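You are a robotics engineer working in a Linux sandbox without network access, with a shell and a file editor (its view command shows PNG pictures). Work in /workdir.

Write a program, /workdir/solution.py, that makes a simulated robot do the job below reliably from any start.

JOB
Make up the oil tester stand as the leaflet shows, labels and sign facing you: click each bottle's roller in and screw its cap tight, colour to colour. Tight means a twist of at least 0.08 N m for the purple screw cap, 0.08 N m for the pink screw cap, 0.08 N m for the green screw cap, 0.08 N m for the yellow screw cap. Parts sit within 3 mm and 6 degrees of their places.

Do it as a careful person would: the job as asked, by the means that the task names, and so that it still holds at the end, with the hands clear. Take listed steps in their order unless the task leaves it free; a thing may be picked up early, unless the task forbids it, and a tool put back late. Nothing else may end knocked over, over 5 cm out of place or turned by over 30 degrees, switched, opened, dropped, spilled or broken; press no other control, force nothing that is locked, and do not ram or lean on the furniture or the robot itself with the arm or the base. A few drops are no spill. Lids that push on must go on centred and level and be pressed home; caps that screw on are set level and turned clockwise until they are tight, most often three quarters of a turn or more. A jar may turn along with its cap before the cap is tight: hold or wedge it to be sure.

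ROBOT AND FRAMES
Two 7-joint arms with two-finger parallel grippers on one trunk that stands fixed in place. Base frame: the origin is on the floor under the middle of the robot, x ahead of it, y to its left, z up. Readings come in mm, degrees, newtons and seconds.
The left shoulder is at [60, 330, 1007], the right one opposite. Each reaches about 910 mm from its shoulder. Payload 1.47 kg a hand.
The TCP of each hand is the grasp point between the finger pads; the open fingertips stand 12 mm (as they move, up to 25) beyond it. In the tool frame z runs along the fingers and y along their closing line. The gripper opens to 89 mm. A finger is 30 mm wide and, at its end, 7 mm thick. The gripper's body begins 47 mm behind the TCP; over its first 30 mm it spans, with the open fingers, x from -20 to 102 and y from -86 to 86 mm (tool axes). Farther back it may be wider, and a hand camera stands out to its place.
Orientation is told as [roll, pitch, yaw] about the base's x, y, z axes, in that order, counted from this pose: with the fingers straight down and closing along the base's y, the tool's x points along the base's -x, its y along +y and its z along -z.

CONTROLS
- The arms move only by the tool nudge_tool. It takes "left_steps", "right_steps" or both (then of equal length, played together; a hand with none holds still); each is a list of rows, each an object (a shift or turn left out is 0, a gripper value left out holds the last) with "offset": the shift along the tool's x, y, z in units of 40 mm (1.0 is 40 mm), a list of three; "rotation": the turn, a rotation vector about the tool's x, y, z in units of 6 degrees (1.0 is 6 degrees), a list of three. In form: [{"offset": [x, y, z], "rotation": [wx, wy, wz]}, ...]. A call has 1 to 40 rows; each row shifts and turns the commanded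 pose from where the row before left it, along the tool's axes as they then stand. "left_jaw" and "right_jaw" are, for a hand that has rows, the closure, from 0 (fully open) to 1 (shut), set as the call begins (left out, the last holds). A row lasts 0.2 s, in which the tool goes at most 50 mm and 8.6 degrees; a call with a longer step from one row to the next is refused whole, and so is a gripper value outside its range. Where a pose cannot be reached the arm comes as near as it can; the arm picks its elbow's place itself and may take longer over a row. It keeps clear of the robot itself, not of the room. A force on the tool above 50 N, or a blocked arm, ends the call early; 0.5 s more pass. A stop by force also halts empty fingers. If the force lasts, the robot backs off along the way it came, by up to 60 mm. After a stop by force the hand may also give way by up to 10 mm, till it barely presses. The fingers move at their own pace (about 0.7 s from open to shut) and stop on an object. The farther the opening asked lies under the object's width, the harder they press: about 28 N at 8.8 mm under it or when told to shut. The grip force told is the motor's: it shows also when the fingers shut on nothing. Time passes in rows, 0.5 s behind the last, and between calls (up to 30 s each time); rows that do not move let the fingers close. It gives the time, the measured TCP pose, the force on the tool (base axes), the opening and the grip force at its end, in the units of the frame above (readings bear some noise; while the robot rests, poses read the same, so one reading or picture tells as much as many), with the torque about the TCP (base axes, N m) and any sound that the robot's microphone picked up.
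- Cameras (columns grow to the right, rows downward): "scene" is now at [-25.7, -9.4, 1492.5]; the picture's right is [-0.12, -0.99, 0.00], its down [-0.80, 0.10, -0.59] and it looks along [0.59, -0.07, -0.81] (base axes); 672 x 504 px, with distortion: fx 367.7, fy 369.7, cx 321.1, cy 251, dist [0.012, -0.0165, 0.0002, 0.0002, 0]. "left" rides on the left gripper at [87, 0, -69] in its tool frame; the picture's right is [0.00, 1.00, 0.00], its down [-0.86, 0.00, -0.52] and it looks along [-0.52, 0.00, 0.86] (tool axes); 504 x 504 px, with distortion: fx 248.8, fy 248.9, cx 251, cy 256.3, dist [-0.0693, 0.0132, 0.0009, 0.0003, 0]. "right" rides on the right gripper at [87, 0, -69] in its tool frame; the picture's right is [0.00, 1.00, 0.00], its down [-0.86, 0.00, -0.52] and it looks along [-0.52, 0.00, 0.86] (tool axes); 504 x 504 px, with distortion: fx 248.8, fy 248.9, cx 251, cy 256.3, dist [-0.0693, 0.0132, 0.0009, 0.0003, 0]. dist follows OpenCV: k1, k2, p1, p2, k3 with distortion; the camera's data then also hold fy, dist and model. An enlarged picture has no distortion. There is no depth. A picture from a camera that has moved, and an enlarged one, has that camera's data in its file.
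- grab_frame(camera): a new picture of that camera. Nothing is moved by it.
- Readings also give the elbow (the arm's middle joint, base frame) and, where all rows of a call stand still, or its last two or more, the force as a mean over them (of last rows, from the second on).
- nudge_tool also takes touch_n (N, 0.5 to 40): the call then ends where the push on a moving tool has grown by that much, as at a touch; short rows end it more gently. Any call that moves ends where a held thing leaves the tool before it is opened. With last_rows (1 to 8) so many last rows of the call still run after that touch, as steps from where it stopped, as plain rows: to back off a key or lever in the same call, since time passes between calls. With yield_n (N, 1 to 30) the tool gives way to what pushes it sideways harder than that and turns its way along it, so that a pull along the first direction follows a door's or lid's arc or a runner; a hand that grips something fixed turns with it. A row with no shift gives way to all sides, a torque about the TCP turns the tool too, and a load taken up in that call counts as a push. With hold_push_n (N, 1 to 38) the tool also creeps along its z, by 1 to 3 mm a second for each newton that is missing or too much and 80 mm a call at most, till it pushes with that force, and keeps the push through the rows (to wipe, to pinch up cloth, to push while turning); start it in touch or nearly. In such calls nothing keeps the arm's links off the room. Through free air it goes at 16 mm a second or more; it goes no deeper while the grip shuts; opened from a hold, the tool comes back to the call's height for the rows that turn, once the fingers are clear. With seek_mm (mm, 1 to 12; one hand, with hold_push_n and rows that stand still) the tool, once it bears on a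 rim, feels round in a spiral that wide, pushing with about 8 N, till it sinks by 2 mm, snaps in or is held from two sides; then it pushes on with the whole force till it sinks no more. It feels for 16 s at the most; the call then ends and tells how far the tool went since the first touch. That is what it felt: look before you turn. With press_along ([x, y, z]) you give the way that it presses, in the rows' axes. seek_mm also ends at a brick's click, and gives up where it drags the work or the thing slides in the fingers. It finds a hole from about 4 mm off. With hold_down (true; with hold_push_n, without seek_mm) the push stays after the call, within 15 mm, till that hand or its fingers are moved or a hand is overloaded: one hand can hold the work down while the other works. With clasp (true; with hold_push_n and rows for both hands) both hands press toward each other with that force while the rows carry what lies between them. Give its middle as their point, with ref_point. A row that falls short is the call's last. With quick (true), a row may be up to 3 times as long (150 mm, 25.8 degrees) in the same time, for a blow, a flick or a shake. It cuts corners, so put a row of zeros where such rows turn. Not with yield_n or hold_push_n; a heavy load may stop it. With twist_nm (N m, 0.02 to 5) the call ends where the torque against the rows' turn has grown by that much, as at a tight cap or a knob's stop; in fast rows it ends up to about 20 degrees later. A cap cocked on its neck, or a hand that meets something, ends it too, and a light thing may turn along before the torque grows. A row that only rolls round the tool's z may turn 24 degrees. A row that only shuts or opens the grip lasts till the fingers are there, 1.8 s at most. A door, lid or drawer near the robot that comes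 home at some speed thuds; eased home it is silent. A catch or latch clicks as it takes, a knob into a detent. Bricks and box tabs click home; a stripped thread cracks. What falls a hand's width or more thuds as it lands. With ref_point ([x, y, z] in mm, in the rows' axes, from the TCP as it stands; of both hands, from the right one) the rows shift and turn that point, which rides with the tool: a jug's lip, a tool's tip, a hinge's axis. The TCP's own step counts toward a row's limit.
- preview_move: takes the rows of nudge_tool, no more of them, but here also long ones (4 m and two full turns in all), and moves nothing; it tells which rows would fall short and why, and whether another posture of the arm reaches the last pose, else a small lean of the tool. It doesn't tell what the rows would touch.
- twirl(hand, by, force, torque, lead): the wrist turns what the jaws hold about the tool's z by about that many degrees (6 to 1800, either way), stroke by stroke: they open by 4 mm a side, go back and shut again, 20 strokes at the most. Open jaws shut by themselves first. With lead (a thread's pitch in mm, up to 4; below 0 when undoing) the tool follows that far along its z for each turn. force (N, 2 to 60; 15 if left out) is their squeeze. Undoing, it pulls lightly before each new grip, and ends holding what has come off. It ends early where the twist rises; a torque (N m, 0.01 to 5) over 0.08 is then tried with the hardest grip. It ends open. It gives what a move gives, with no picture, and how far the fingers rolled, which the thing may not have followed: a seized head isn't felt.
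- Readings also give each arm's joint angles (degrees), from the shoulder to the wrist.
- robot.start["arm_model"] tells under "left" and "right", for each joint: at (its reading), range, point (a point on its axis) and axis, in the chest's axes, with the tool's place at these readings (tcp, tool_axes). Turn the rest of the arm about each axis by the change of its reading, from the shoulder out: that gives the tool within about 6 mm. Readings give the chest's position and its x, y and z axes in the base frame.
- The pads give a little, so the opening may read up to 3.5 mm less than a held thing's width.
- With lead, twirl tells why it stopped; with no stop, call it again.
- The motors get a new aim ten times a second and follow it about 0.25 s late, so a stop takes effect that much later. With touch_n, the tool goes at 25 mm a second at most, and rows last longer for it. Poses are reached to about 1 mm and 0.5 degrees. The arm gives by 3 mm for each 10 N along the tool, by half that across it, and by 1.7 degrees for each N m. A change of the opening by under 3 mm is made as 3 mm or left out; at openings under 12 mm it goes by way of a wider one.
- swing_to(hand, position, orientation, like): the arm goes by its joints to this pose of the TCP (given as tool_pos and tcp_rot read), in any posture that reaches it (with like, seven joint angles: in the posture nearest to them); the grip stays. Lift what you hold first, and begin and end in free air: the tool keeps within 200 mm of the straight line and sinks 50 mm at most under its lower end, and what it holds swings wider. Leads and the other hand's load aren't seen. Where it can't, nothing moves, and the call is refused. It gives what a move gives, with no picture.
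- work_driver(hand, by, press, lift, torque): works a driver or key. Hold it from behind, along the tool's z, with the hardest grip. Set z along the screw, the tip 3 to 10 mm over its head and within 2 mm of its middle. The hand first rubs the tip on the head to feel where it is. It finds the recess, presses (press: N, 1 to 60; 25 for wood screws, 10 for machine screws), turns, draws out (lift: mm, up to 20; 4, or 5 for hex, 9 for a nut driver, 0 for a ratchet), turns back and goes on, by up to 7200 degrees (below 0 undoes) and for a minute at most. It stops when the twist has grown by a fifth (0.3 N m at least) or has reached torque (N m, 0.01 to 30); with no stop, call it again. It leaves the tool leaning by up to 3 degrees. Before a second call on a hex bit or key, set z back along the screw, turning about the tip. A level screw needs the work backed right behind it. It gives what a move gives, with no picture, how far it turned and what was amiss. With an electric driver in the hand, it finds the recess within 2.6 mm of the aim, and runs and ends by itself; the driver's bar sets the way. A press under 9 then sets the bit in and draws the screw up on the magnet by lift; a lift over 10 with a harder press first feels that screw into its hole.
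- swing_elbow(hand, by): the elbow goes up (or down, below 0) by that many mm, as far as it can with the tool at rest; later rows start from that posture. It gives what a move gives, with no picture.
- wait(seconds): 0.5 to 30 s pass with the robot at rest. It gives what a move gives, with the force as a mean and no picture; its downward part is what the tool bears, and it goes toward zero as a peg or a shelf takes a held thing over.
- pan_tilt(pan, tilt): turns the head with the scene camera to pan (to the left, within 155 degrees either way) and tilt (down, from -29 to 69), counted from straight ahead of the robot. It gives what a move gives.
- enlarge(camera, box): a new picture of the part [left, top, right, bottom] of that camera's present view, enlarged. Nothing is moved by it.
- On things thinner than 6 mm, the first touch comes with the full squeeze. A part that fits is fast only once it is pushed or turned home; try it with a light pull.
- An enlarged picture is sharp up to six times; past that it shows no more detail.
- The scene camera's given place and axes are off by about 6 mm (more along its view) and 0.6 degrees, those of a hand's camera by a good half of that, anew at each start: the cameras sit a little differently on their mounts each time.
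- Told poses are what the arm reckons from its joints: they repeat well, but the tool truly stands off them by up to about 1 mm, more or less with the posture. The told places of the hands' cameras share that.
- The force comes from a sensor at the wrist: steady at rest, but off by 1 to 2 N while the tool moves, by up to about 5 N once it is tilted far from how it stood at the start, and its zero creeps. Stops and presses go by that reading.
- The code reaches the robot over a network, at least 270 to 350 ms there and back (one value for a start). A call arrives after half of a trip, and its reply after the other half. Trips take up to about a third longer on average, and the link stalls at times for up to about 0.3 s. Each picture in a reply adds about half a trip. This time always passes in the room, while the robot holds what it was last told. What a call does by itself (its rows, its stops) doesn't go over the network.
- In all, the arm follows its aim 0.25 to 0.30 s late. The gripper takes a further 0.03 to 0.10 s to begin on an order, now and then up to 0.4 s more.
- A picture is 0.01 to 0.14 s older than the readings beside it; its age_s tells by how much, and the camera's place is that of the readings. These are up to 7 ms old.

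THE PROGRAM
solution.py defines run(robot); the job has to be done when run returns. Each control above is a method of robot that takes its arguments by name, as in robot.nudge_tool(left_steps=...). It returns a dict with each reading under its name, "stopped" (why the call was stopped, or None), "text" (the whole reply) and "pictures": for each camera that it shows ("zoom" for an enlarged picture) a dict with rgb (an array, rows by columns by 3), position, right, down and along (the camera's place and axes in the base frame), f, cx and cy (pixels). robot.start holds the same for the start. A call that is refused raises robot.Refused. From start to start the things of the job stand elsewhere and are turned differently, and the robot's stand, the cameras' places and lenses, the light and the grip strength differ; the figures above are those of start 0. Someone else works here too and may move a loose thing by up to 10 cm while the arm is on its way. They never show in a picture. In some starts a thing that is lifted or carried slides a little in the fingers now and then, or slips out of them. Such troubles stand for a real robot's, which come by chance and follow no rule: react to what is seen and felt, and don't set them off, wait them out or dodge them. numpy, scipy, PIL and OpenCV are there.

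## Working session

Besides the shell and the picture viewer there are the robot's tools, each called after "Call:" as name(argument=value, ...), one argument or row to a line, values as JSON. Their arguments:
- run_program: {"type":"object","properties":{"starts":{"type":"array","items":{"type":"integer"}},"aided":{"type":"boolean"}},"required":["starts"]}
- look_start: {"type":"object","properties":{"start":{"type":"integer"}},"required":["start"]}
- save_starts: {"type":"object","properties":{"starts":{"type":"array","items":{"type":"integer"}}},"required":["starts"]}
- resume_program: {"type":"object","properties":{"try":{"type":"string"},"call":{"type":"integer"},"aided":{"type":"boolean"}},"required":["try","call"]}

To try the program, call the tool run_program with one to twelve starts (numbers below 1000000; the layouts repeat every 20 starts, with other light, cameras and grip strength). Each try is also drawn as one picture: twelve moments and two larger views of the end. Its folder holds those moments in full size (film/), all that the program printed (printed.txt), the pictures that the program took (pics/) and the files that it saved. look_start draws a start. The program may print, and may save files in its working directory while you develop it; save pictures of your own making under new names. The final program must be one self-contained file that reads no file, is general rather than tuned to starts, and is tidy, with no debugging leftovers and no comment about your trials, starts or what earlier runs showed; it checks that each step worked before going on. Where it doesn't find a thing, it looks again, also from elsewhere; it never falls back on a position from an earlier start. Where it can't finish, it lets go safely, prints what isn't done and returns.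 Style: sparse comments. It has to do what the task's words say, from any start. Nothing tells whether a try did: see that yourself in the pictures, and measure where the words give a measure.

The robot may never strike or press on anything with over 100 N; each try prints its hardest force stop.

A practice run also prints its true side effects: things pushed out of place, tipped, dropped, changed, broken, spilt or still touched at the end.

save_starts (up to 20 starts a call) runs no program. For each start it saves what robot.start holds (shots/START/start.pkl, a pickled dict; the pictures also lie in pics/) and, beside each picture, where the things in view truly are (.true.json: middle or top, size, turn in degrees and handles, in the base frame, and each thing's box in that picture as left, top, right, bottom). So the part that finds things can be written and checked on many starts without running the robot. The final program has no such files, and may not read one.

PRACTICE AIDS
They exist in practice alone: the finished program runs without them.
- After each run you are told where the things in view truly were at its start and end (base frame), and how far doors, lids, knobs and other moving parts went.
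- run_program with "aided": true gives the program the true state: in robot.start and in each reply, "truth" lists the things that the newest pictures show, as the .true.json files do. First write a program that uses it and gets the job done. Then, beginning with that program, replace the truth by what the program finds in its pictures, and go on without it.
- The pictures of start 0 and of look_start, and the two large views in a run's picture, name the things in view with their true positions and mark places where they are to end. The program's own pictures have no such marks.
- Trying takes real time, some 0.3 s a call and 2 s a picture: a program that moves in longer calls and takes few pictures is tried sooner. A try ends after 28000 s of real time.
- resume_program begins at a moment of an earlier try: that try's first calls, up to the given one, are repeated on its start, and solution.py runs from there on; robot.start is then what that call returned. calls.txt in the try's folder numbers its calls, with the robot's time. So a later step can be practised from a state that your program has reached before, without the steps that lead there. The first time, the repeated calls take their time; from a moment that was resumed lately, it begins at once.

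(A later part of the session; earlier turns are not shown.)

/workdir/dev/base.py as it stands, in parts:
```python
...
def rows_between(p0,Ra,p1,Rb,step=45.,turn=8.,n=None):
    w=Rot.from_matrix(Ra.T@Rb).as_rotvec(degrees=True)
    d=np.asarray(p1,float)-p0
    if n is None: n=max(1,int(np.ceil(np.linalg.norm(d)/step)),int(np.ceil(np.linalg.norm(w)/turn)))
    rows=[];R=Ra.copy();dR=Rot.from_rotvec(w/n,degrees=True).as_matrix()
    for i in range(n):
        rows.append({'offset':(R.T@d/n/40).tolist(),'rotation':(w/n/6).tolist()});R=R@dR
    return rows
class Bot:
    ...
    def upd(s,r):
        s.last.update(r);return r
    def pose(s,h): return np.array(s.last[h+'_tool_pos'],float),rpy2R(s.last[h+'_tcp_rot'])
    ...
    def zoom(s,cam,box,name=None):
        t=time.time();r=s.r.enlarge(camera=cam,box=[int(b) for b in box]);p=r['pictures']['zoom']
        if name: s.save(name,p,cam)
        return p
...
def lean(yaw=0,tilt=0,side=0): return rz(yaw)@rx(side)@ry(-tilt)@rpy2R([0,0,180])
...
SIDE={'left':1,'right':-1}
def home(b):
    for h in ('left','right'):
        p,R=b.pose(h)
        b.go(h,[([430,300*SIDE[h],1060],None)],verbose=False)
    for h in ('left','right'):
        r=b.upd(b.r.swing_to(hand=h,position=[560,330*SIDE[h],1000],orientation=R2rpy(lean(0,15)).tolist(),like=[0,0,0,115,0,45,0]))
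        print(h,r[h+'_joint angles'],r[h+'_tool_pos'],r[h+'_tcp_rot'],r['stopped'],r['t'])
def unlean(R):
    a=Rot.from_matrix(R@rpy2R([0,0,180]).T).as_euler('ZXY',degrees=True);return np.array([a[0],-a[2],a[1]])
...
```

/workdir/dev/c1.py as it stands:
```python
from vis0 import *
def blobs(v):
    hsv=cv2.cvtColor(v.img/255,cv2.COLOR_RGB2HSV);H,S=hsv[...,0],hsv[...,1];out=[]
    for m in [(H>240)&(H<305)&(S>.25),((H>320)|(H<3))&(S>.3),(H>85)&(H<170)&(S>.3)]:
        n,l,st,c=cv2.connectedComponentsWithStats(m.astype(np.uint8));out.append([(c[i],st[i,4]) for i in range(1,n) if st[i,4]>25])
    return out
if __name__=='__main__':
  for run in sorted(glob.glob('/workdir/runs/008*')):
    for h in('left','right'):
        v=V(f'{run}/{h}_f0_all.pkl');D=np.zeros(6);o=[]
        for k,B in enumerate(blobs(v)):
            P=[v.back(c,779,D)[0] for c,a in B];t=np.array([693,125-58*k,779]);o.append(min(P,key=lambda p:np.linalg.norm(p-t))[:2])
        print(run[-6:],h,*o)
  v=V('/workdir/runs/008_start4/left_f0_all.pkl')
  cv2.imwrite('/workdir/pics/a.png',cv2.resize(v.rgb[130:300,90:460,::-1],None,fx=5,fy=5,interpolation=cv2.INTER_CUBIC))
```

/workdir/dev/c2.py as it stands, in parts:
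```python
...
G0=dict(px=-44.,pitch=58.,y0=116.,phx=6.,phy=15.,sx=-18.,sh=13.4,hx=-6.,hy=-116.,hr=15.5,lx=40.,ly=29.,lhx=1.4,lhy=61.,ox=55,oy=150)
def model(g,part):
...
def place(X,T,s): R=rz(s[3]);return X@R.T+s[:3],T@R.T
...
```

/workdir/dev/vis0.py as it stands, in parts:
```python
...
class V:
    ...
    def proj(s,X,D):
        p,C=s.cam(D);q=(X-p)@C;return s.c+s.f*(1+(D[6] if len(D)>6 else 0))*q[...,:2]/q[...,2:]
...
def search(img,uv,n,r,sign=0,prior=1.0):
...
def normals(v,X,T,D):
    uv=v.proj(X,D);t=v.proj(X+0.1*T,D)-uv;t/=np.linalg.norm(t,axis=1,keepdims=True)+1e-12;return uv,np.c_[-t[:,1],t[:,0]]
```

```bash
cd /workdir/dev; cat > c3.py <<'EOF'
from c2 import *
cal=pickle.load(open('cal.pkl','rb'));g=dict(G0)
keys=['px','y0','phx','phy','sx','sh','hx','hy','hr','lx','ly','lhx','lhy','ox','oy']
views=[]
for (run,h),x in cal.items():
    for f in sorted(glob.glob(f'{run}/{h}_v[0137]_*.pkl')): views.append([V(f),x,np.r_[x[:6],0]])
for it in range(4):
    X0,T0=model(g,'pshlo');E=[]
    for w in views:
        v,x,D=w;X,T=place(X0,T0,x[7:]);uv,n=normals(v,X,T,D);sc=v.f/np.linalg.norm(v.p-x[7:10])
        q,s=search(v.img,uv,n,max(1.5,(1.0 if it==0 else 0.6)*sc));ok=s>6
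        o=least_squares(lambda d:np.r_[((v.proj(X[ok],d)-q[ok])*n[ok]).sum(1),0.5*(d-x[:6])/[1,1,1,.3,.3,.3]],D[:6],loss='cauchy',f_scale=0.4);w[2]=np.r_[o.x,0];E.append((v,x,w[2],ok,q[ok],n[ok]))
    def res(a):
        gg=dict(g);gg.update(zip(keys,a));X0,T0=model(gg,'pshlo')
        return np.concatenate([((v.proj(place(X0,T0,x[7:])[0][ok],D)-q)*n).sum(1) for v,x,D,ok,q,n in E])
    o=least_squares(res,[g[k] for k in keys],loss='cauchy',f_scale=0.4);g.update(zip(keys,o.x));print({k:round(float(g[k]),2) for k in keys},np.median(abs(o.fun)))
v,x,D=views[1];im=cv2.resize(v.rgb[:,:,::-1],None,fx=3,fy=3,interpolation=cv2.INTER_CUBIC)
for u in v.proj(place(*model(g,'pshlo'),x[7:])[0],D): cv2.circle(im,tuple(((u+.5)*3-.5).round().astype(int)),1,(0,255,255),-1)
cv2.imwrite('../pics/a.png',im[:1000])
EOF
time python3 c3.py
```

```text
{'px': -43.98, 'y0': 116.0, 'phx': 6.0, 'phy': 14.99, 'sx': -18.03, 'sh': 13.52, 'hx': -5.19, 'hy': -116.75, 'hr': 16.13, 'lx': 39.96, 'ly': 28.98, 'lhx': 1.53, 'lhy': 61.41, 'ox': 54.98, 'oy': 150.52} 0.16249925916619565
{'px': -43.98, 'y0': 116.0, 'phx': 6.01, 'phy': 15.0, 'sx': -18.03, 'sh': 13.52, 'hx': -5.11, 'hy': -116.81, 'hr': 16.2, 'lx': 39.95, 'ly': 28.96, 'lhx': 1.54, 'lhy': 61.41, 'ox': 54.99, 'oy': 150.69} 0.1520378351344886
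{'px': -43.98, 'y0': 116.0, 'phx': 6.01, 'phy': 15.0, 'sx': -18.02, 'sh': 13.53, 'hx': -5.07, 'hy': -116.84, 'hr': 16.21, 'lx': 39.95, 'ly': 28.97, 'lhx': 1.54, 'lhy': 61.4, 'ox': 54.99, 'oy': 150.77} 0.14758206175386862
{'px': -43.98, 'y0': 116.0, 'phx': 6.01, 'phy': 15.0, 'sx': -18.02, 'sh': 13.53, 'hx': -5.05, 'hy': -116.87, 'hr': 16.22, 'lx': 39.95, 'ly': 28.98, 'lhx': 1.54, 'lhy': 61.39, 'ox': 55.0, 'oy': 150.79} 0.14784548222865682
real	0m4.416s
user	0m6.168s
sys	0m0.347s
```

View /workdir/pics/a.png

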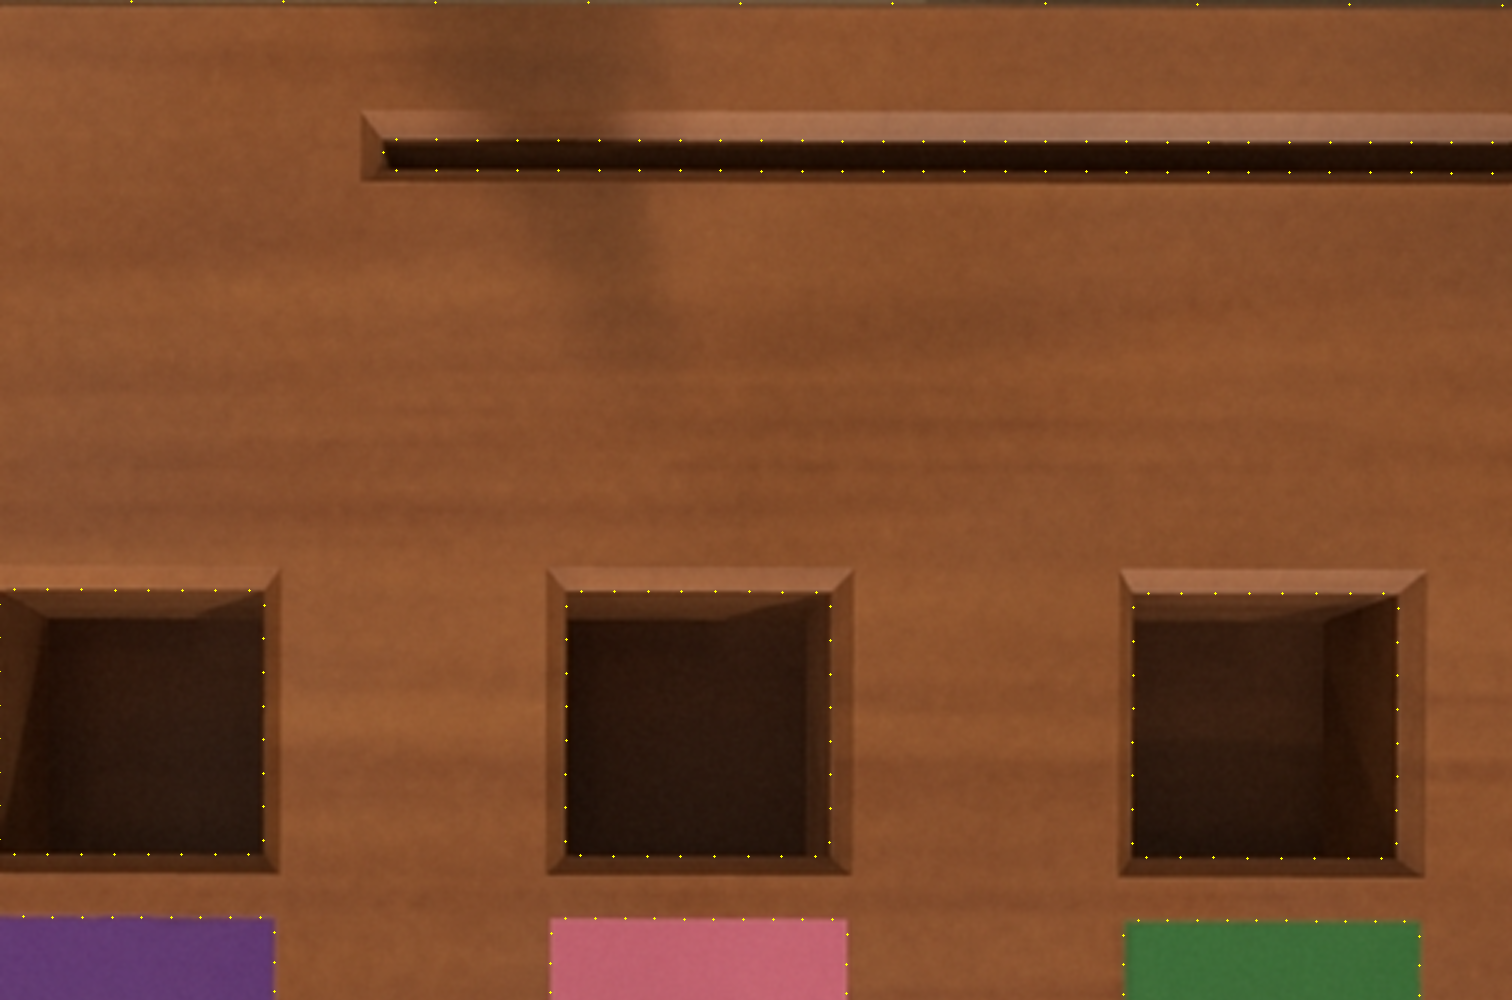

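```bash
cd /workdir/dev; cat > c4.py <<'EOF'
from c2 import *
cal=pickle.load(open('cal.pkl','rb'))
def tipz(w): return np.sqrt(55**2-(w/2-9)**2)-29.9
# each line: two ends (x, outward, z from tip); dark side is on the left walking from a to b on the +y finger
L0=np.array([[[10,0,-1.5],[-10,0,-1.5]],[[-15,0,-7],[-15,0,-22]],[[16,7,-5],[16,7,-26]],[[15.2,3,-2],[15.2,6,-2]],[[8,13,-13],[8,13,-30]],[[7.2,9.5,-10],[7.2,12,-10]]],float)
NP=[14,12,14,5,12,4]
def fingers(L,w,k):
    X,T=cat([seg(a,b,n) for (a,b),n in zip(L,NP)]);X=(X+[0,w/2,tipz(w)])*[1,k,1];return X,T*[1,k,1]
def draw(v,X,D,q=None,z=2):
    im=cv2.resize((255*(v.rgb[:,:,::-1]/255.)**.5).astype(np.uint8),None,fx=z,fy=z,interpolation=cv2.INTER_CUBIC)
    for u in v.proj(X,D): cv2.circle(im,tuple(((u+.5)*z-.5).round().astype(int)),1,(0,0,255),-1)
    if q is not None:
        for u in q: cv2.circle(im,tuple(((u+.5)*z-.5).round().astype(int)),1,(0,255,0),-1)
    return im
if __name__=='__main__':
    run='/workdir/runs/008_start4';ims=[]
    for j in(0,0.7):
        v=V(f'{run}/left_f{j}_1.pkl');X,T=fingers(L0,v.w,1);ims.append(draw(v,X@v.tR.T+v.tp,cal[run,'left'][:6]))
    cv2.imwrite('../pics/a.png',np.hstack(ims))
EOF
python3 c4.py
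```

```text
(no output)
```

View /workdir/pics/a.png

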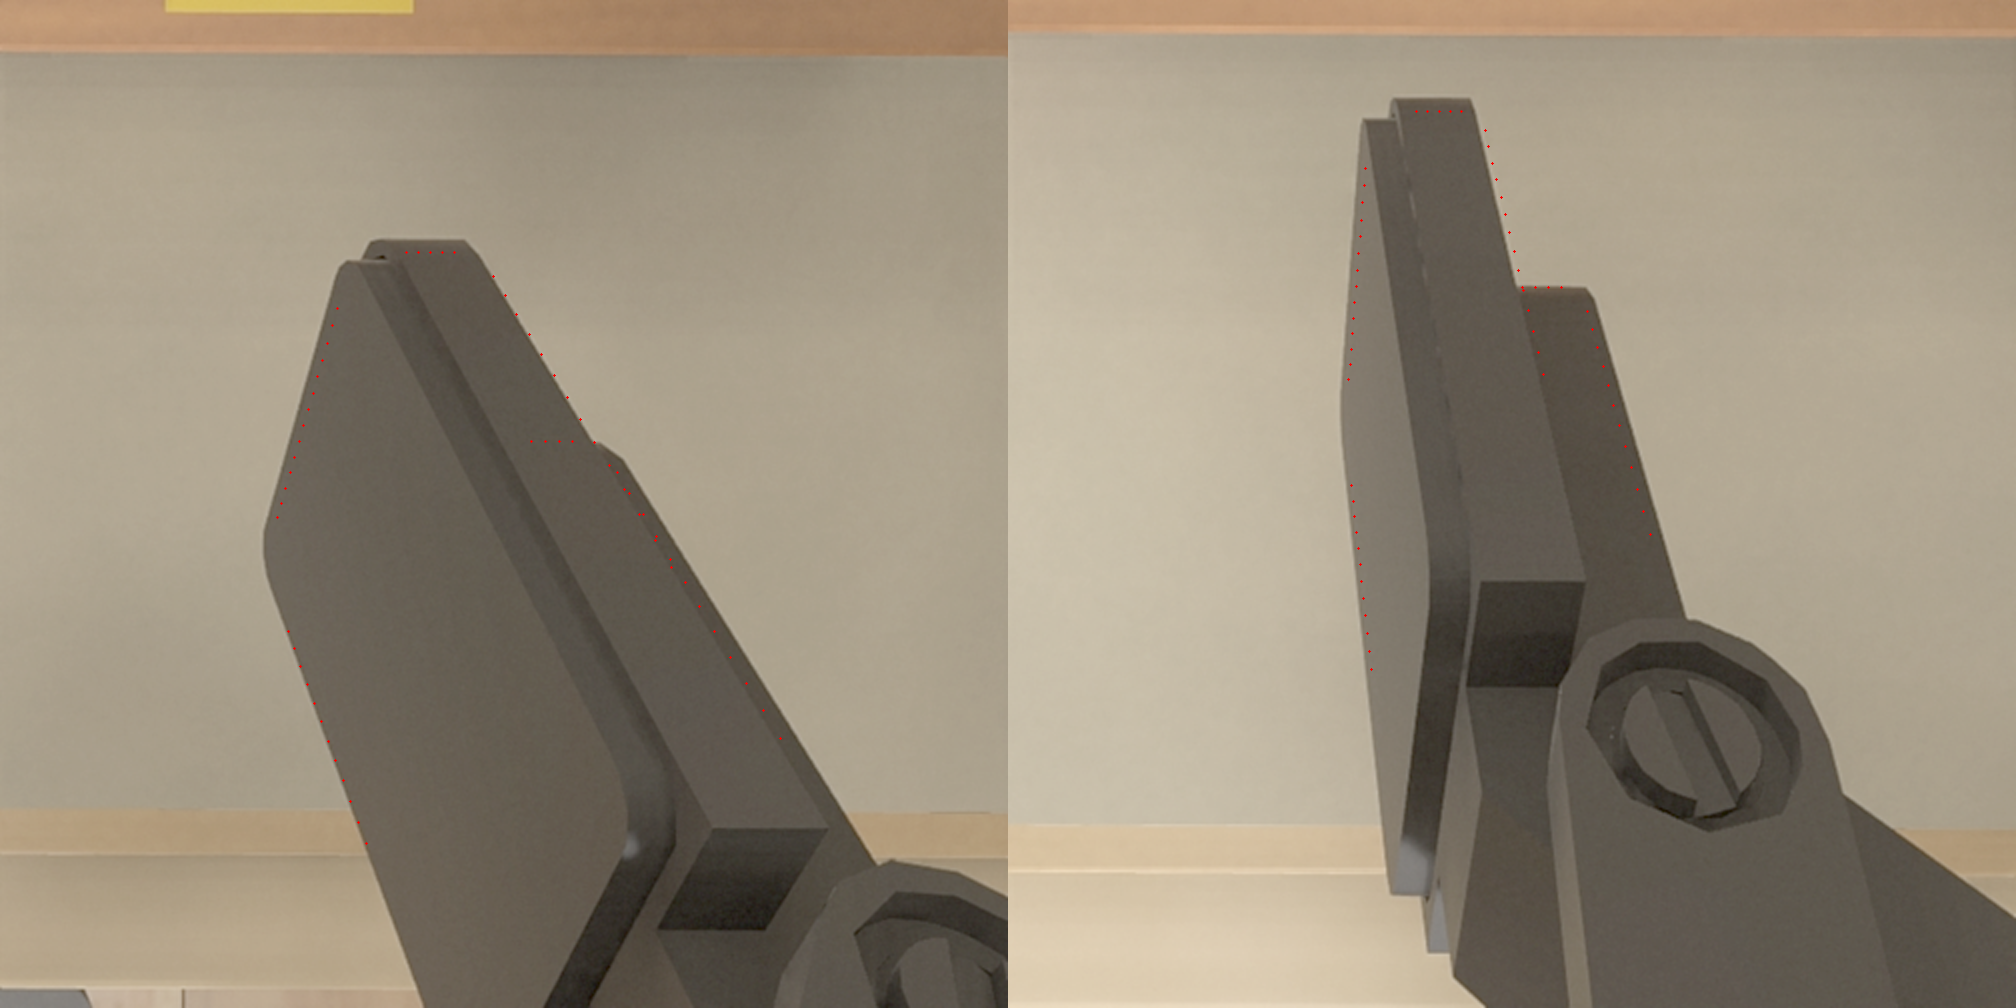

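```bash
cd /workdir/dev; cat > c5.py <<'EOF'
from c4 import *
def toolviews(run,h):
    Vs=[V(f) for f in sorted(glob.glob(f'{run}/{h}_*.pkl'))]
    Mp=np.mean([v.tR.T@(v.p-v.tp) for v in Vs],0);MC=Rot.from_matrix([v.tR.T@v.C for v in Vs]).mean().as_matrix()
    out=[]
    for j in(0,0.35,0.7):
        for k in(1,-1):
            v=V(f'{run}/{h}_f{j}_{k}.pkl');v.p,v.C=Mp,MC;v.k=k;v.g=np.sqrt(v.img.mean(2))*16;out.append(v)
    return out
IDX=np.repeat(np.arange(6),NP)
def meas(v,L,D,r):
    X,T=fingers(L,v.w,v.k);uv,n=normals(v,X,T,D)
    q,s=search(v.img.mean(2),uv,n*(SG[IDX]*v.k)[:,None],r,sign=1);ok=(s>5)&((IDX!=5)|(v.w<40))
    return ok,q[ok],n[ok]
SG=np.array([1,1,1,-1,1,-1])
def setL(a):
    L=L0.copy();a=a.reshape(6,2)
    for i,ax in enumerate([(1,2),(0,1),(0,1),(0,2),(0,1),(0,2)]): L[i][:,ax]+=a[i]
    return L
if __name__=='__main__':
    data={k:toolviews(*k) for k in cal};keys=list(data)
    v=data[keys[0]][0];X,T=fingers(L0,v.w,1);uv,n=normals(v,X,T,cal[keys[0]][:6])
    g=v.img.mean(2);sm=lambda p:g[p[:,1].astype(int).clip(0,503),p[:,0].astype(int).clip(0,503)];d=sm(uv+12*n)-sm(uv-12*n);SG[:]=[np.sign(np.median(d[IDX==i])) for i in range(6)];SG[5]=SG[3];print(SG)
    a=np.zeros(12);Ds=np.array([cal[k][:6] for k in keys]);D0=Ds.copy()
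    for r in(14,8,4,3):
        E=[(i,v,*meas(v,setL(a),Ds[i],r)) for i,k in enumerate(keys) for v in data[k]]
        def res(x):
            L=setL(x[:12]);Ds=x[12:].reshape(-1,6)
            return np.concatenate([((v.proj(fingers(L,v.w,v.k)[0][ok],Ds[i])-q)*n).sum(1) for i,v,ok,q,n in E]+[((Ds-D0)/[1,1,1,.3,.3,.3]).ravel()*.5,x[:12]*.3])
        o=least_squares(res,np.r_[a,Ds.ravel()],loss='soft_l1',f_scale=0.4,max_nfev=25);a=o.x[:12];Ds=o.x[12:].reshape(-1,6);print(r,np.median(abs(o.fun)),np.std(o.fun))
    print(repr(setL(a).round(2)));print(Ds-D0);print((Ds-D0).mean(0),(Ds-D0).std(0))
    pickle.dump((setL(a),dict(zip(keys,Ds))),open('fing.pkl','wb'))
    for i,v,ok,q,n in E[:12]:
        e=((v.proj(fingers(setL(a),v.w,v.k)[0][ok],Ds[i])-q)*n).sum(1)*v.k;print(v.w,v.k,[round(float(np.median(e[IDX[ok]==j])),2) for j in range(6) if (IDX[ok]==j).any()])
EOF
time python3 c5.py
```

```text
[ 1  1 -1 -1 -1 -1]
14 0.3125102051854308 1.3868976514381903
8 0.3143973624415266 1.0351948854461912
4 0.30356225643887 0.51271480619173
3 0.30271128481952625 0.48584366640979293
array([[[ 10.  ,   0.12,  -0.26],
        [-10.  ,   0.12,  -0.26]],

       [[-13.76,   0.17,  -7.  ],
        [-13.76,   0.17, -22.  ]],

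       [[ 16.92,   7.18,  -5.  ],
        [ 16.92,   7.18, -26.  ]],

       [[ 18.09,   3.  ,  -2.69],
        [ 18.09,   6.  ,  -2.69]],

       [[  8.68,  14.21, -13.  ],
        [  8.68,  14.21, -30.  ]],

       [[  8.37,   9.5 ,  -9.73],
        [  8.37,  12.  ,  -9.73]]])
[[ 0.5   0.49 -0.01  0.7  -0.    0.08]
 [ 0.27  0.42 -0.35  0.67 -0.21 -0.14]
 [ 0.59  0.7  -0.43  0.79 -0.07 -0.26]
 [ 0.44 -0.13  0.32  0.61 -0.03 -0.12]
 [-0.81 -0.49  0.07  0.63  0.09 -0.01]
 [-1.1  -0.15  0.09  0.83  0.02 -0.06]
 [-0.32  0.75 -0.58  0.77  0.04  0.1 ]
 [-0.54 -1.38  0.74  0.55 -0.03 -0.06]
 [ 0.55  0.02  0.28  0.6  -0.02 -0.02]
 [ 0.73  0.65  0.23  0.57 -0.14 -0.1 ]
 [ 0.79 -0.02  0.08  0.78 -0.   -0.15]
 [ 0.49  0.58  0.29  0.77 -0.07 -0.09]]
[ 0.13  0.12  0.06  0.69 -0.04 -0.07] [0.62 0.59 0.35 0.09 0.08 0.1 ]
88.9 1 [0.11, -0.15, 0.46, -0.11, 0.52]
88.9 -1 [0.07, 0.18, -0.01, 0.4, -0.04]
58.0 1 [-0.51, -0.51, -0.18, -0.09, 0.01]
58.0 -1 [-0.52, -0.29, -0.37, 0.25, -0.45]
26.8 1 [0.08, -0.06, 0.14, -0.14, 0.2, 0.09]
26.8 -1 [0.38, 0.29, 0.27, -0.08, 0.19, -0.59]
88.9 1 [-0.01, 0.31, 0.3, 0.15, 0.1]
88.9 -1 [-0.2, 0.15, 0.24, -0.32, 0.39]
58.0 1 [-0.51, -0.25, -0.21, -0.14, -0.3]
58.0 -1 [-0.72, -0.22, -0.35, -0.03, -0.09]
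26.8 1 [0.25, 0.09, 0.05, -0.2, 0.14, -0.77]
26.8 -1 [0.14, 0.23, 0.11, -0.33, 0.17, 0.14]
real	0m22.363s
user	0m25.371s
sys	0m0.284s
```

```bash
cd /workdir/dev; cat > c6.py <<'EOF'
from c5 import *
import c5
SG[:]=[1,1,-1,-1,-1,-1]
G0.update(y0=115.,sh=13.5,hx=-5,hy=-118,hr=16.,ly=28,lhx=1.5,lhy=61.4)
def setL(a):
    L=L0.copy();a=a.reshape(6,2,2)
    for i,ax in enumerate([(1,2),(0,1),(0,1),(0,2),(0,1),(0,2)]):
        L[i][:,ax]+=a[i,0]
        if i in(0,1,2,4): L[i][:,ax]+=np.outer([1,-1],a[i,1])
    return L
if __name__=='__main__':
    data={k:[v for v in toolviews(*k) if not 50<v.w<60] for k in cal};keys=list(data)
    a=np.zeros(24);Ds=np.array([cal[k][:6] for k in keys]);D0=Ds.copy();D0[:,[0,4,5]]-=0
    for r in(14,8,4,3):
        E=[(i,v,*meas(v,setL(a),Ds[i],r)) for i,k in enumerate(keys) for v in data[k]]
        def res(x):
            L=setL(x[:24]);Ds=x[24:].reshape(-1,6);m=(Ds-D0).mean(0)
            return np.concatenate([((v.proj(fingers(L,v.w,v.k)[0][ok],Ds[i])-q)*n).sum(1) for i,v,ok,q,n in E]+[((Ds-D0)/[1,1,1,.3,.3,.3]).ravel()*.1,x[:24]*.3]+[m[[1,2,3]]*[3,3,10]]*100)
        o=least_squares(res,np.r_[a,Ds.ravel()],loss='soft_l1',f_scale=0.4,max_nfev=25);a=o.x[:24];Ds=o.x[24:].reshape(-1,6);print(r,np.median(abs(o.fun[:-300])),np.std(o.fun))
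    print(repr(setL(a).round(2).tolist()));print((Ds-D0).mean(0),(Ds-D0).std(0))
    pickle.dump((setL(a),dict(zip(keys,Ds))),open('fing.pkl','wb'))
    X0,T0=model(G0,'psl')
    for (run,h),D in zip(keys,Ds):
        P=[]
        for f in sorted(glob.glob(f'{run}/{h}_v*_all.pkl')):
            v=V(f);s=cal[run,h][7:]+[0,1,0,0]
            for r in(3,2,1.5):
                X,T=place(X0,T0,s);uv,n=normals(v,X,T,D);q,w=search(v.img,uv,n,r);ok=w>6
                s=least_squares(lambda s:((v.proj(place(X0,T0,s)[0][ok],D)-q[ok])*n[ok]).sum(1),s,loss='cauchy',f_scale=0.3).x
            P.append(s-[737,10,779,0])
        P=np.array(P);print(run[-6:],h,'x',P[:,0].round(1),'y',P[:,1].round(1),'z',P[:,2].round(1))
EOF
time python3 c6.py
```

```text
14 0.16033144854147313 0.9048506972574316
8 0.17487215476963036 0.8024868389893027
4 0.16619919087744428 0.6186134880193728
3 0.1644485419661571 0.5745356180539768
[[[10.0, 0.16, -1.27], [-10.0, 0.16, -1.33]], [[-14.37, 0.18, -7.0], [-14.35, 0.17, -22.0]], [[15.98, 7.21, -5.0], [17.35, 6.84, -26.0]], [[16.1, 3.0, -2.24], [16.1, 6.0, -2.24]], [[8.16, 14.12, -13.0], [8.28, 14.13, -30.0]], [[6.38, 9.5, -9.54], [6.38, 12.0, -9.54]]]
[ 0.14  0.    0.   -0.   -0.04 -0.07] [0.63 0.64 0.38 0.11 0.06 0.1 ]
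start0 left x [0.5 0.7 0.4 0.5 0.5 0.7 0.8 0.4] y [-0.3  0.  -0.3 -0.1  0.2  0.2  0.3  0. ] z [-0.1 -0.2  0.2  0.1 -0.4 -0.1  0.2 -0.1]
start0 right x [1.  0.9 1.2 0.6 0.8 1.4 1.7 0.8] y [ 0.3  0.4  0.1 -0.4 -0.5  0.2 -0.   0.5] z [0.7 0.8 0.7 0.6 0.3 0.2 0.7 0.5]
start1 left x [-0.1 -0.  -0.  -0.3 -0.1  0.4  0.3 -0.2] y [0.2 0.8 0.8 0.1 1.  1.4 1.8 0.5] z [-0.9 -0.9 -1.  -1.  -1.2 -0.7 -0.6 -0.7]
start1 right x [0.9 1.  0.9 1.2 1.1 0.9 0.7 1.1] y [ 0.2  0.2 -0.2 -0.3  0.   0.   0.1  0.4] z [-0.5 -0.3 -0.  -0.9 -0.5  0.4  0.8 -0.6]
start2 left x [ 1.   0.9  0.9  1.   0.8  0.1 -0.4  1. ] y [-0.3 -0.1  0.  -0.9 -1.1  0.2 -0.  -0.1] z [ 0.6  0.3  0.4  0.2 -0.3  0.3  0.2  0.6]
start2 right x [ 0.6  0.2  0.2 -1.  -1.8  1.2  1.1  0.5] y [ 0.   0.4  0.1  0.3 -0.6 -0.8 -1.7 -0.1] z [-0.  -0.3  0.  -0.4 -0.4 -0.8 -0.6  0. ]
start3 left x [-0.4 -0.4 -0.3 -0.   0.5 -0.7 -0.5 -0.6] y [-0.7 -0.7 -0.8 -0.8 -0.8 -0.6 -0.6 -0.7] z [-0.2 -0.1  0.1 -0.3 -0.2 -0.3  0.4 -0.3]
start3 right x [-0.3 -0.7 -0.9 -1.7 -2.2 -0.2 -0.5 -0.3] y [ 0.5  1.   0.7  1.1  0.2 -0.4 -0.8  0.5] z [ 0.1 -0.1 -0.5 -0.3 -0.4  0.   0.6  0.1]
start4 left x [-0.4 -0.3 -0.6 -0.6 -0.6 -0.3 -0.1 -0.2] y [ 0.   0.2  0.1 -0.1  0.5  0.7  0.7  0.3] z [-1.2 -1.4 -1.3 -1.2 -1.1 -0.9 -1.  -1.5]
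start4 right x [0.3 0.2 0.4 1.  1.5 0.6 0.8 0.4] y [1.4 1.3 1.2 0.6 0.4 1.8 1.7 1.5] z [0.5 0.8 0.9 0.6 0.6 0.5 1.3 0.3]
start5 left x [ 0.9  0.8  0.8 -0.2 -0.4  1.1  1.   0.9] y [0.9 0.9 1.1 0.8 1.3 1.4 2.  1. ] z [ 0.7 -0.1  0.4 -0.1 -0.2  0.3 -0.   0.7]
start5 right x [1.1 1.3 1.1 1.4 1.4 1.2 1.3 1.5] y [0.5 0.5 0.4 0.5 0.4 0.5 0.6 0.4] z [1.1 0.7 1.  0.6 0.4 0.5 0.5 0.8]
real	0m19.341s
user	0m22.559s
sys	0m0.256s
```

```bash
cd /workdir/dev; sed -i 's/\[\[16,7,-5\],\[16,7,-26\]\]/[[16,7,-5],[16,7,-18]]/' c4.py; sed -i 's/if i in(0,1,2,4): L/if i in(): L/' c6.py; python3 c6.py | head -8 | cut -c1-330
cat > e5.py <<'EOF'
class A:
    def __init__(s,b,h):
        s.b,s.h=b,h;s.p=np.array([560,330*SIDE[h],1000.]);s.a=np.array([0,15,0.])
    def rd(s,k): return np.array(s.b.last[s.h+'_'+k])
    def sync(s):
        s.p,R=s.b.pose(s.h);s.a=unlean(R)
    def mv(s,way,jaw=None,step=40.,turn=7.,rest=0,tag='',**kw):
        p,a=s.p,s.a;rows=[]
        for q,c in way:
            q=p if q is None else np.array(q,float);c=a if c is None else np.array(list(c)+[0]*(3-len(c)),float)
            n=max(1,int(np.ceil(np.linalg.norm(q-p)/step)),int(np.ceil(np.linalg.norm(c-a)/turn)))
            for k in range(n): rows+=rows_between(p+(q-p)*k/n,lean(*(a+(c-a)*k/n)),p+(q-p)*(k+1)/n,lean(*(a+(c-a)*(k+1)/n)),n=1)
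            p,a=q,c
        return s.send(rows+[{}]*rest,p,a,jaw,tag,**kw)
    def send(s,rows,p,a,jaw=None,tag='',**kw):
        if jaw is not None: kw[s.h+'_jaw']=float(np.clip(1-jaw/88.9,0,1))
        r=s.b.upd(s.b.r.nudge_tool(**{s.h+'_steps':rows},**kw));s.p,s.a=p,a
        P,R=s.b.pose(s.h)
        known=('t','stopped','text','truth','pictures','chest position','chest axes','head pan, tilt')
        extra={k:v for k,v in r.items() if k not in known and not k.startswith(('left_','right_')) and 'allow' not in k}
        print(f"{tag} t{r['t']} P{P} e{P-p} ea{(unlean(R)-a).round(1)} F{s.rd('force')} T{s.rd('torque')} w{s.rd('gripper_width')}/{s.rd('grip_force')}",r['stopped'] or '',extra or '',flush=True)
        if r['stopped']: s.sync()
        return r
    def tru(s,name):
        r=s.b.r.grab_frame(camera='scene')
        for t in r.get('truth',[]):
            if name in t['name']: print('   TRUTH',{k:v for k,v in t.items() if k!='size'})
def tipz(w): return np.sqrt(55**2-(w/2-9)**2)-29.9
EOF
cat > e6.py <<'EOF'
def run(robot):
    b=Bot(robot);home(b);L=A(b,'left')
    for P,a in [([600,250,950],(0,31)),([690,220,900],(-9,31)),([690,220,870],None),([695,220,870],None),([695,221,870],None)]:
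        L.mv([(P,a)],tag='mv');L.mv([],rest=3,tag=' rest')
    z=lean(-9,31)[:,2];g=np.array([732,220,749+52.]);tcp=g-12*z
    L.mv([(tcp+[0,0,50],(-9,31))],jaw=42);L.mv([(tcp,None)],step=20,rest=2,tag='at')
    b.zoom('left',[0,0,504,504]);L.mv([],jaw=0,rest=3,tag='grip');b.zoom('left',[126,180,378,432])
    L.mv([(tcp+[0,0,45],None)],step=15,tag='lift');L.tru('luck')
    z=lean(0,31)[:,2];t2=np.array([719.4,125,779+52.])-12*z
    L.mv([([690,200,tcp[2]+45],(0,31)),(t2+[0,0,8],None)],rest=2,tag='hover');L.tru('luck');b.zoom('left',[126,180,378,432])
    r=L.mv([(t2+[0,0,-35],None)],step=3,touch_n=5,tag='down');print(r['text']);L.tru('luck')
    L.mv([],jaw=40,rest=3,tag='open');L.tru('luck')
    L.mv([(L.p+[0,0,70],None)],tag='up');L.tru('luck');b.zoom('left',[126,180,378,432])
    # roller
    R=lean(0,15);g=np.array([602,225,770.]);tcp=g-R@[-6,0,20]
    L.mv([([640,200,900],(0,15)),(tcp+[0,0,40],None),(tcp+[0,0,6],None)],jaw=24,rest=2,tag='roller')
    L.mv([(tcp+[0,0,-8],None)],step=1.5,touch_n=3,tag='touch');zt=L.p[2]
    L.mv([(L.p+[0,0,1.5],None)],rest=1);L.mv([],jaw=0,rest=3,tag='grip');b.zoom('left',[176,220,328,372]);zg=L.p[2]
    L.mv([(L.p+[0,0,20],None)],step=5,tag='lift');L.tru('purple roller')
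    t2=np.array([719.4,125,770.])-R@[-6,0,20]
    L.mv([([tcp[0],tcp[1],880],None),([t2[0],t2[1],880],None)],rest=2,tag='hover');b.zoom('left',[176,220,328,372]);b.zoom('scene',[220,150,300,210]);L.tru('purple roller')
    for f in(3,5,5,5,5,5):
        r=L.mv([(L.p+[0,0,-28 if f==3 else -6],None)],step=1 if f>3 else 2,touch_n=f,tag='press');L.tru('purple roller')
        if 'click' in r['text']:print(r['text']);break
    L.mv([],jaw=28,rest=3,tag='open');L.mv([(L.p+[0,0,40],None)],tag='up');L.tru('purple roller');L.tru('luck')
EOF
cd ..; cat dev/base.py dev/e5.py dev/e6.py > solution.py
```

```text
14 0.13833236601777224 0.4598876281977711
8 0.13825066128883973 0.2490642031867307
4 0.13820042959755552 0.2206735882183694
3 0.13800592620662214 0.22130114232803016
[[[10.0, 0.16, -1.29], [-10.0, 0.16, -1.29]], [[-14.36, 0.17, -7.0], [-14.36, 0.17, -22.0]], [[16.31, 7.13, -5.0], [16.31, 7.13, -18.0]], [[16.1, 3.0, -2.22], [16.1, 6.0, -2.22]], [[8.24, 14.12, -13.0], [8.24, 14.12, -30.0]], [[6.26, 9.5, -9.39], [6.26, 12.0, -9.39]]]
[ 0.14  0.    0.    0.   -0.04 -0.07] [0.63 0.63 0.38 0.11 0.07 0.1 ]
start0 left x [0.5 0.7 0.4 0.5 0.6 0.7 0.8 0.3] y [-0.3 -0.  -0.3 -0.1  0.2  0.2  0.3 -0. ] z [-0.1 -0.2  0.2  0.  -0.5 -0.1  0.2 -0.1]
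start0 right x [1.1 1.  1.2 0.6 0.8 1.5 1.8 0.9] y [ 0.3  0.5  0.1 -0.3 -0.5  0.2 -0.   0.5] z [0.8 0.8 0.7 0.7 0.3 0.3 0.7 0.6]
```

Call:
run_program(
  starts=[0],
  aided=true,
)

```text
start 0: the program ran to its end; ended at 85 s after 58 calls; force stops 0; side effects: none; picture: runs/009_start0/film.png
truly, at the start (base frame, mm): calm blend bottle middle [732.0, -200.0, 787.0], turned -76.0 degrees; love blend bottle middle [735.0, -275.0, 787.0], turned -112.0 degrees; luck blend bottle middle [732.0, 220.0, 787.0], turned -99.0 degrees; joy blend bottle middle [735.0, 295.0, 787.0], turned -63.0 degrees; oil sign middle [809.0, 255.0, 813.0], turned -90.0 degrees; scent strip holder middle [802.0, -235.0, 788.0], turned 0.0 degrees; purple roller middle [602.0, 225.0, 764.0], turned 0.0 degrees; purple screw cap middle [665.0, -270.0, 766.0], turned 0.0 degrees; pink roller middle [602.0, -260.0, 764.0], turned 0.0 degrees; pink screw cap middle [665.0, 220.0, 766.0], turned 0.0 degrees; green roller middle [602.0, -205.0, 764.0], turned 0.0 degrees; green screw cap middle [665.0, 290.0, 766.0], turned 0.0 degrees; yellow roller middle [602.0, 280.0, 764.0], turned 0.0 degrees; yellow screw cap middle [665.0, -200.0, 766.0], turned 0.0 degrees; door middle [0.0, -672.0, 999.0], turned to 0.0 degrees (shut 0.0, open 100.0)
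truly, at the end (base frame, mm): calm blend bottle middle [732.0, -200.0, 787.0], turned -76.0 degrees; love blend bottle middle [735.0, -275.0, 787.0], turned -112.0 degrees; luck blend bottle middle [720.0, 125.0, 797.0], turned -90.0 degrees; joy blend bottle middle [735.0, 295.0, 787.0], turned -63.0 degrees; oil sign middle [809.0, 255.0, 813.0], turned -90.0 degrees; scent strip holder middle [802.0, -235.0, 788.0], turned 0.0 degrees; purple roller middle [719.0, 124.0, 838.0], turned 0.0 degrees; purple screw cap middle [665.0, -270.0, 766.0], turned 0.0 degrees; pink roller middle [602.0, -260.0, 764.0], turned 0.0 degrees; pink screw cap middle [665.0, 220.0, 766.0], turned 0.0 degrees; green roller middle [602.0, -205.0, 764.0], turned 0.0 degrees; green screw cap middle [665.0, 290.0, 766.0], turned 0.0 degrees; yellow roller middle [602.0, 280.0, 764.0], turned 0.0 degrees; yellow screw cap middle [665.0, -200.0, 766.0], turned 0.0 degrees; tester stand middle [737.0, 10.0, 764.0], turned -90.0 degrees; oil work board middle [702.0, 10.0, 753.0], turned -90.0 degrees
truly, parts that move: door turns from 0 (shut) to 100 (open) degrees: 0 at the start, 0 to 0 on the way, 0 at the end
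ose now lies on the row's line, as far along as the tool got {'stopped in row 6 (left hand)': "the force on the tool changed by as much as was asked; the commanded pose now lies on the row's line, as far along as the tool got"}
   TRUTH {'name': 'purple roller', 'centre': [720.0, 124.0, 838.0], 'yaw': 0.0, 'tilt': 0, 'foot_top_z': [827.0, 850.0]}
press t73.8 P[720.2 124.1 863.8] e[ 0.1 -0.2  6. ] ea[-0.1 -0.3  0. ] F[ 0.2 -0.2  0.2] T[0.03 0.03 0.01] w14.8/27.9 stopped in row 6 (left hand): the force on the tool changed by as much as was asked; the commanded pose now lies on the row's line, as far along as the tool got {'stopped in row 6 (left hand)': "the force on the tool changed by as much as was asked; the commanded pose now lies on the row's line, as far along as the tool got"}
   TRUTH {'name': 'purple roller', 'centre': [719.0, 124.0, 838.0], 'yaw': 0.0, 'tilt': 0, 'foot_top_z': [827.0, 850.0]}
press t76.3 P[720.1 124.1 863.8] e[-0.1  0.   6. ] ea[0. 0. 0.] F[ 0.2 -0.1  0.8] T[0.03 0.01 0.01] w14.8/28.0 stopped in row 5 (left hand): the force on the tool changed by as much as was asked; the commanded pose now lies on the row's line, as far along as the tool got {'stopped in row 5 (left hand)': "the force on the tool changed by as much as was asked; the commanded pose now lies on the row's line, as far along as the tool got"}
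   TRUTH {'name': 'purple roller', 'centre': [719.0, 124.0, 838.0], 'yaw': 0.0, 'tilt': 0, 'foot_top_z': [827.0, 850.0]}
press t78.9 P[720.  124.1 863.8] e[-0.1  0.   6. ] ea[0. 0. 0.] F[ 0.5 -0.2  0.4] T[0.03 0.03 0.  ] w14.8/28.0 stopped in row 6 (left hand): the force on the tool changed by as much as was asked; the commanded pose now lies on the row's line, as far along as the tool got {'stopped in row 6 (left hand)': "the force on the tool changed by as much as was asked; the commanded pose now lies on the row's line, as far along as the tool got"}
   TRUTH {'name': 'purple roller', 'centre': [719.0, 124.0, 838.0], 'yaw': 0.0, 'tilt': 0, 'foot_top_z': [827.0, 850.0]}
open t81.3 P[720.1 124.1 863.9] e[0.1 0.  0.1] ea[0. 0. 0.] F[ 0.5 -0.2 -0.2] T[0.03 0.07 0.  ] w27.6/0.1  
up t83.2 P[719.8 124.4 902.8] e[-0.2  0.3 -1. ] ea[0. 0. 0.] F[ 0.4 -0.1 -0.1] T[0.   0.05 0.  ] w27.6/0.1  
   TRUTH {'name': 'purple roller', 'centre': [719.0, 124.0, 838.0], 'yaw': 0.0, 'tilt': 0, 'foot_top_z': [827.0, 850.0]}
   TRUTH {'name': 'luck blend bottle', 'centre': [720.0, 125.0, 797.0], 'yaw': -90.0, 'tilt': 0, 'foot_top_z': [759.0, 835.0]}
```

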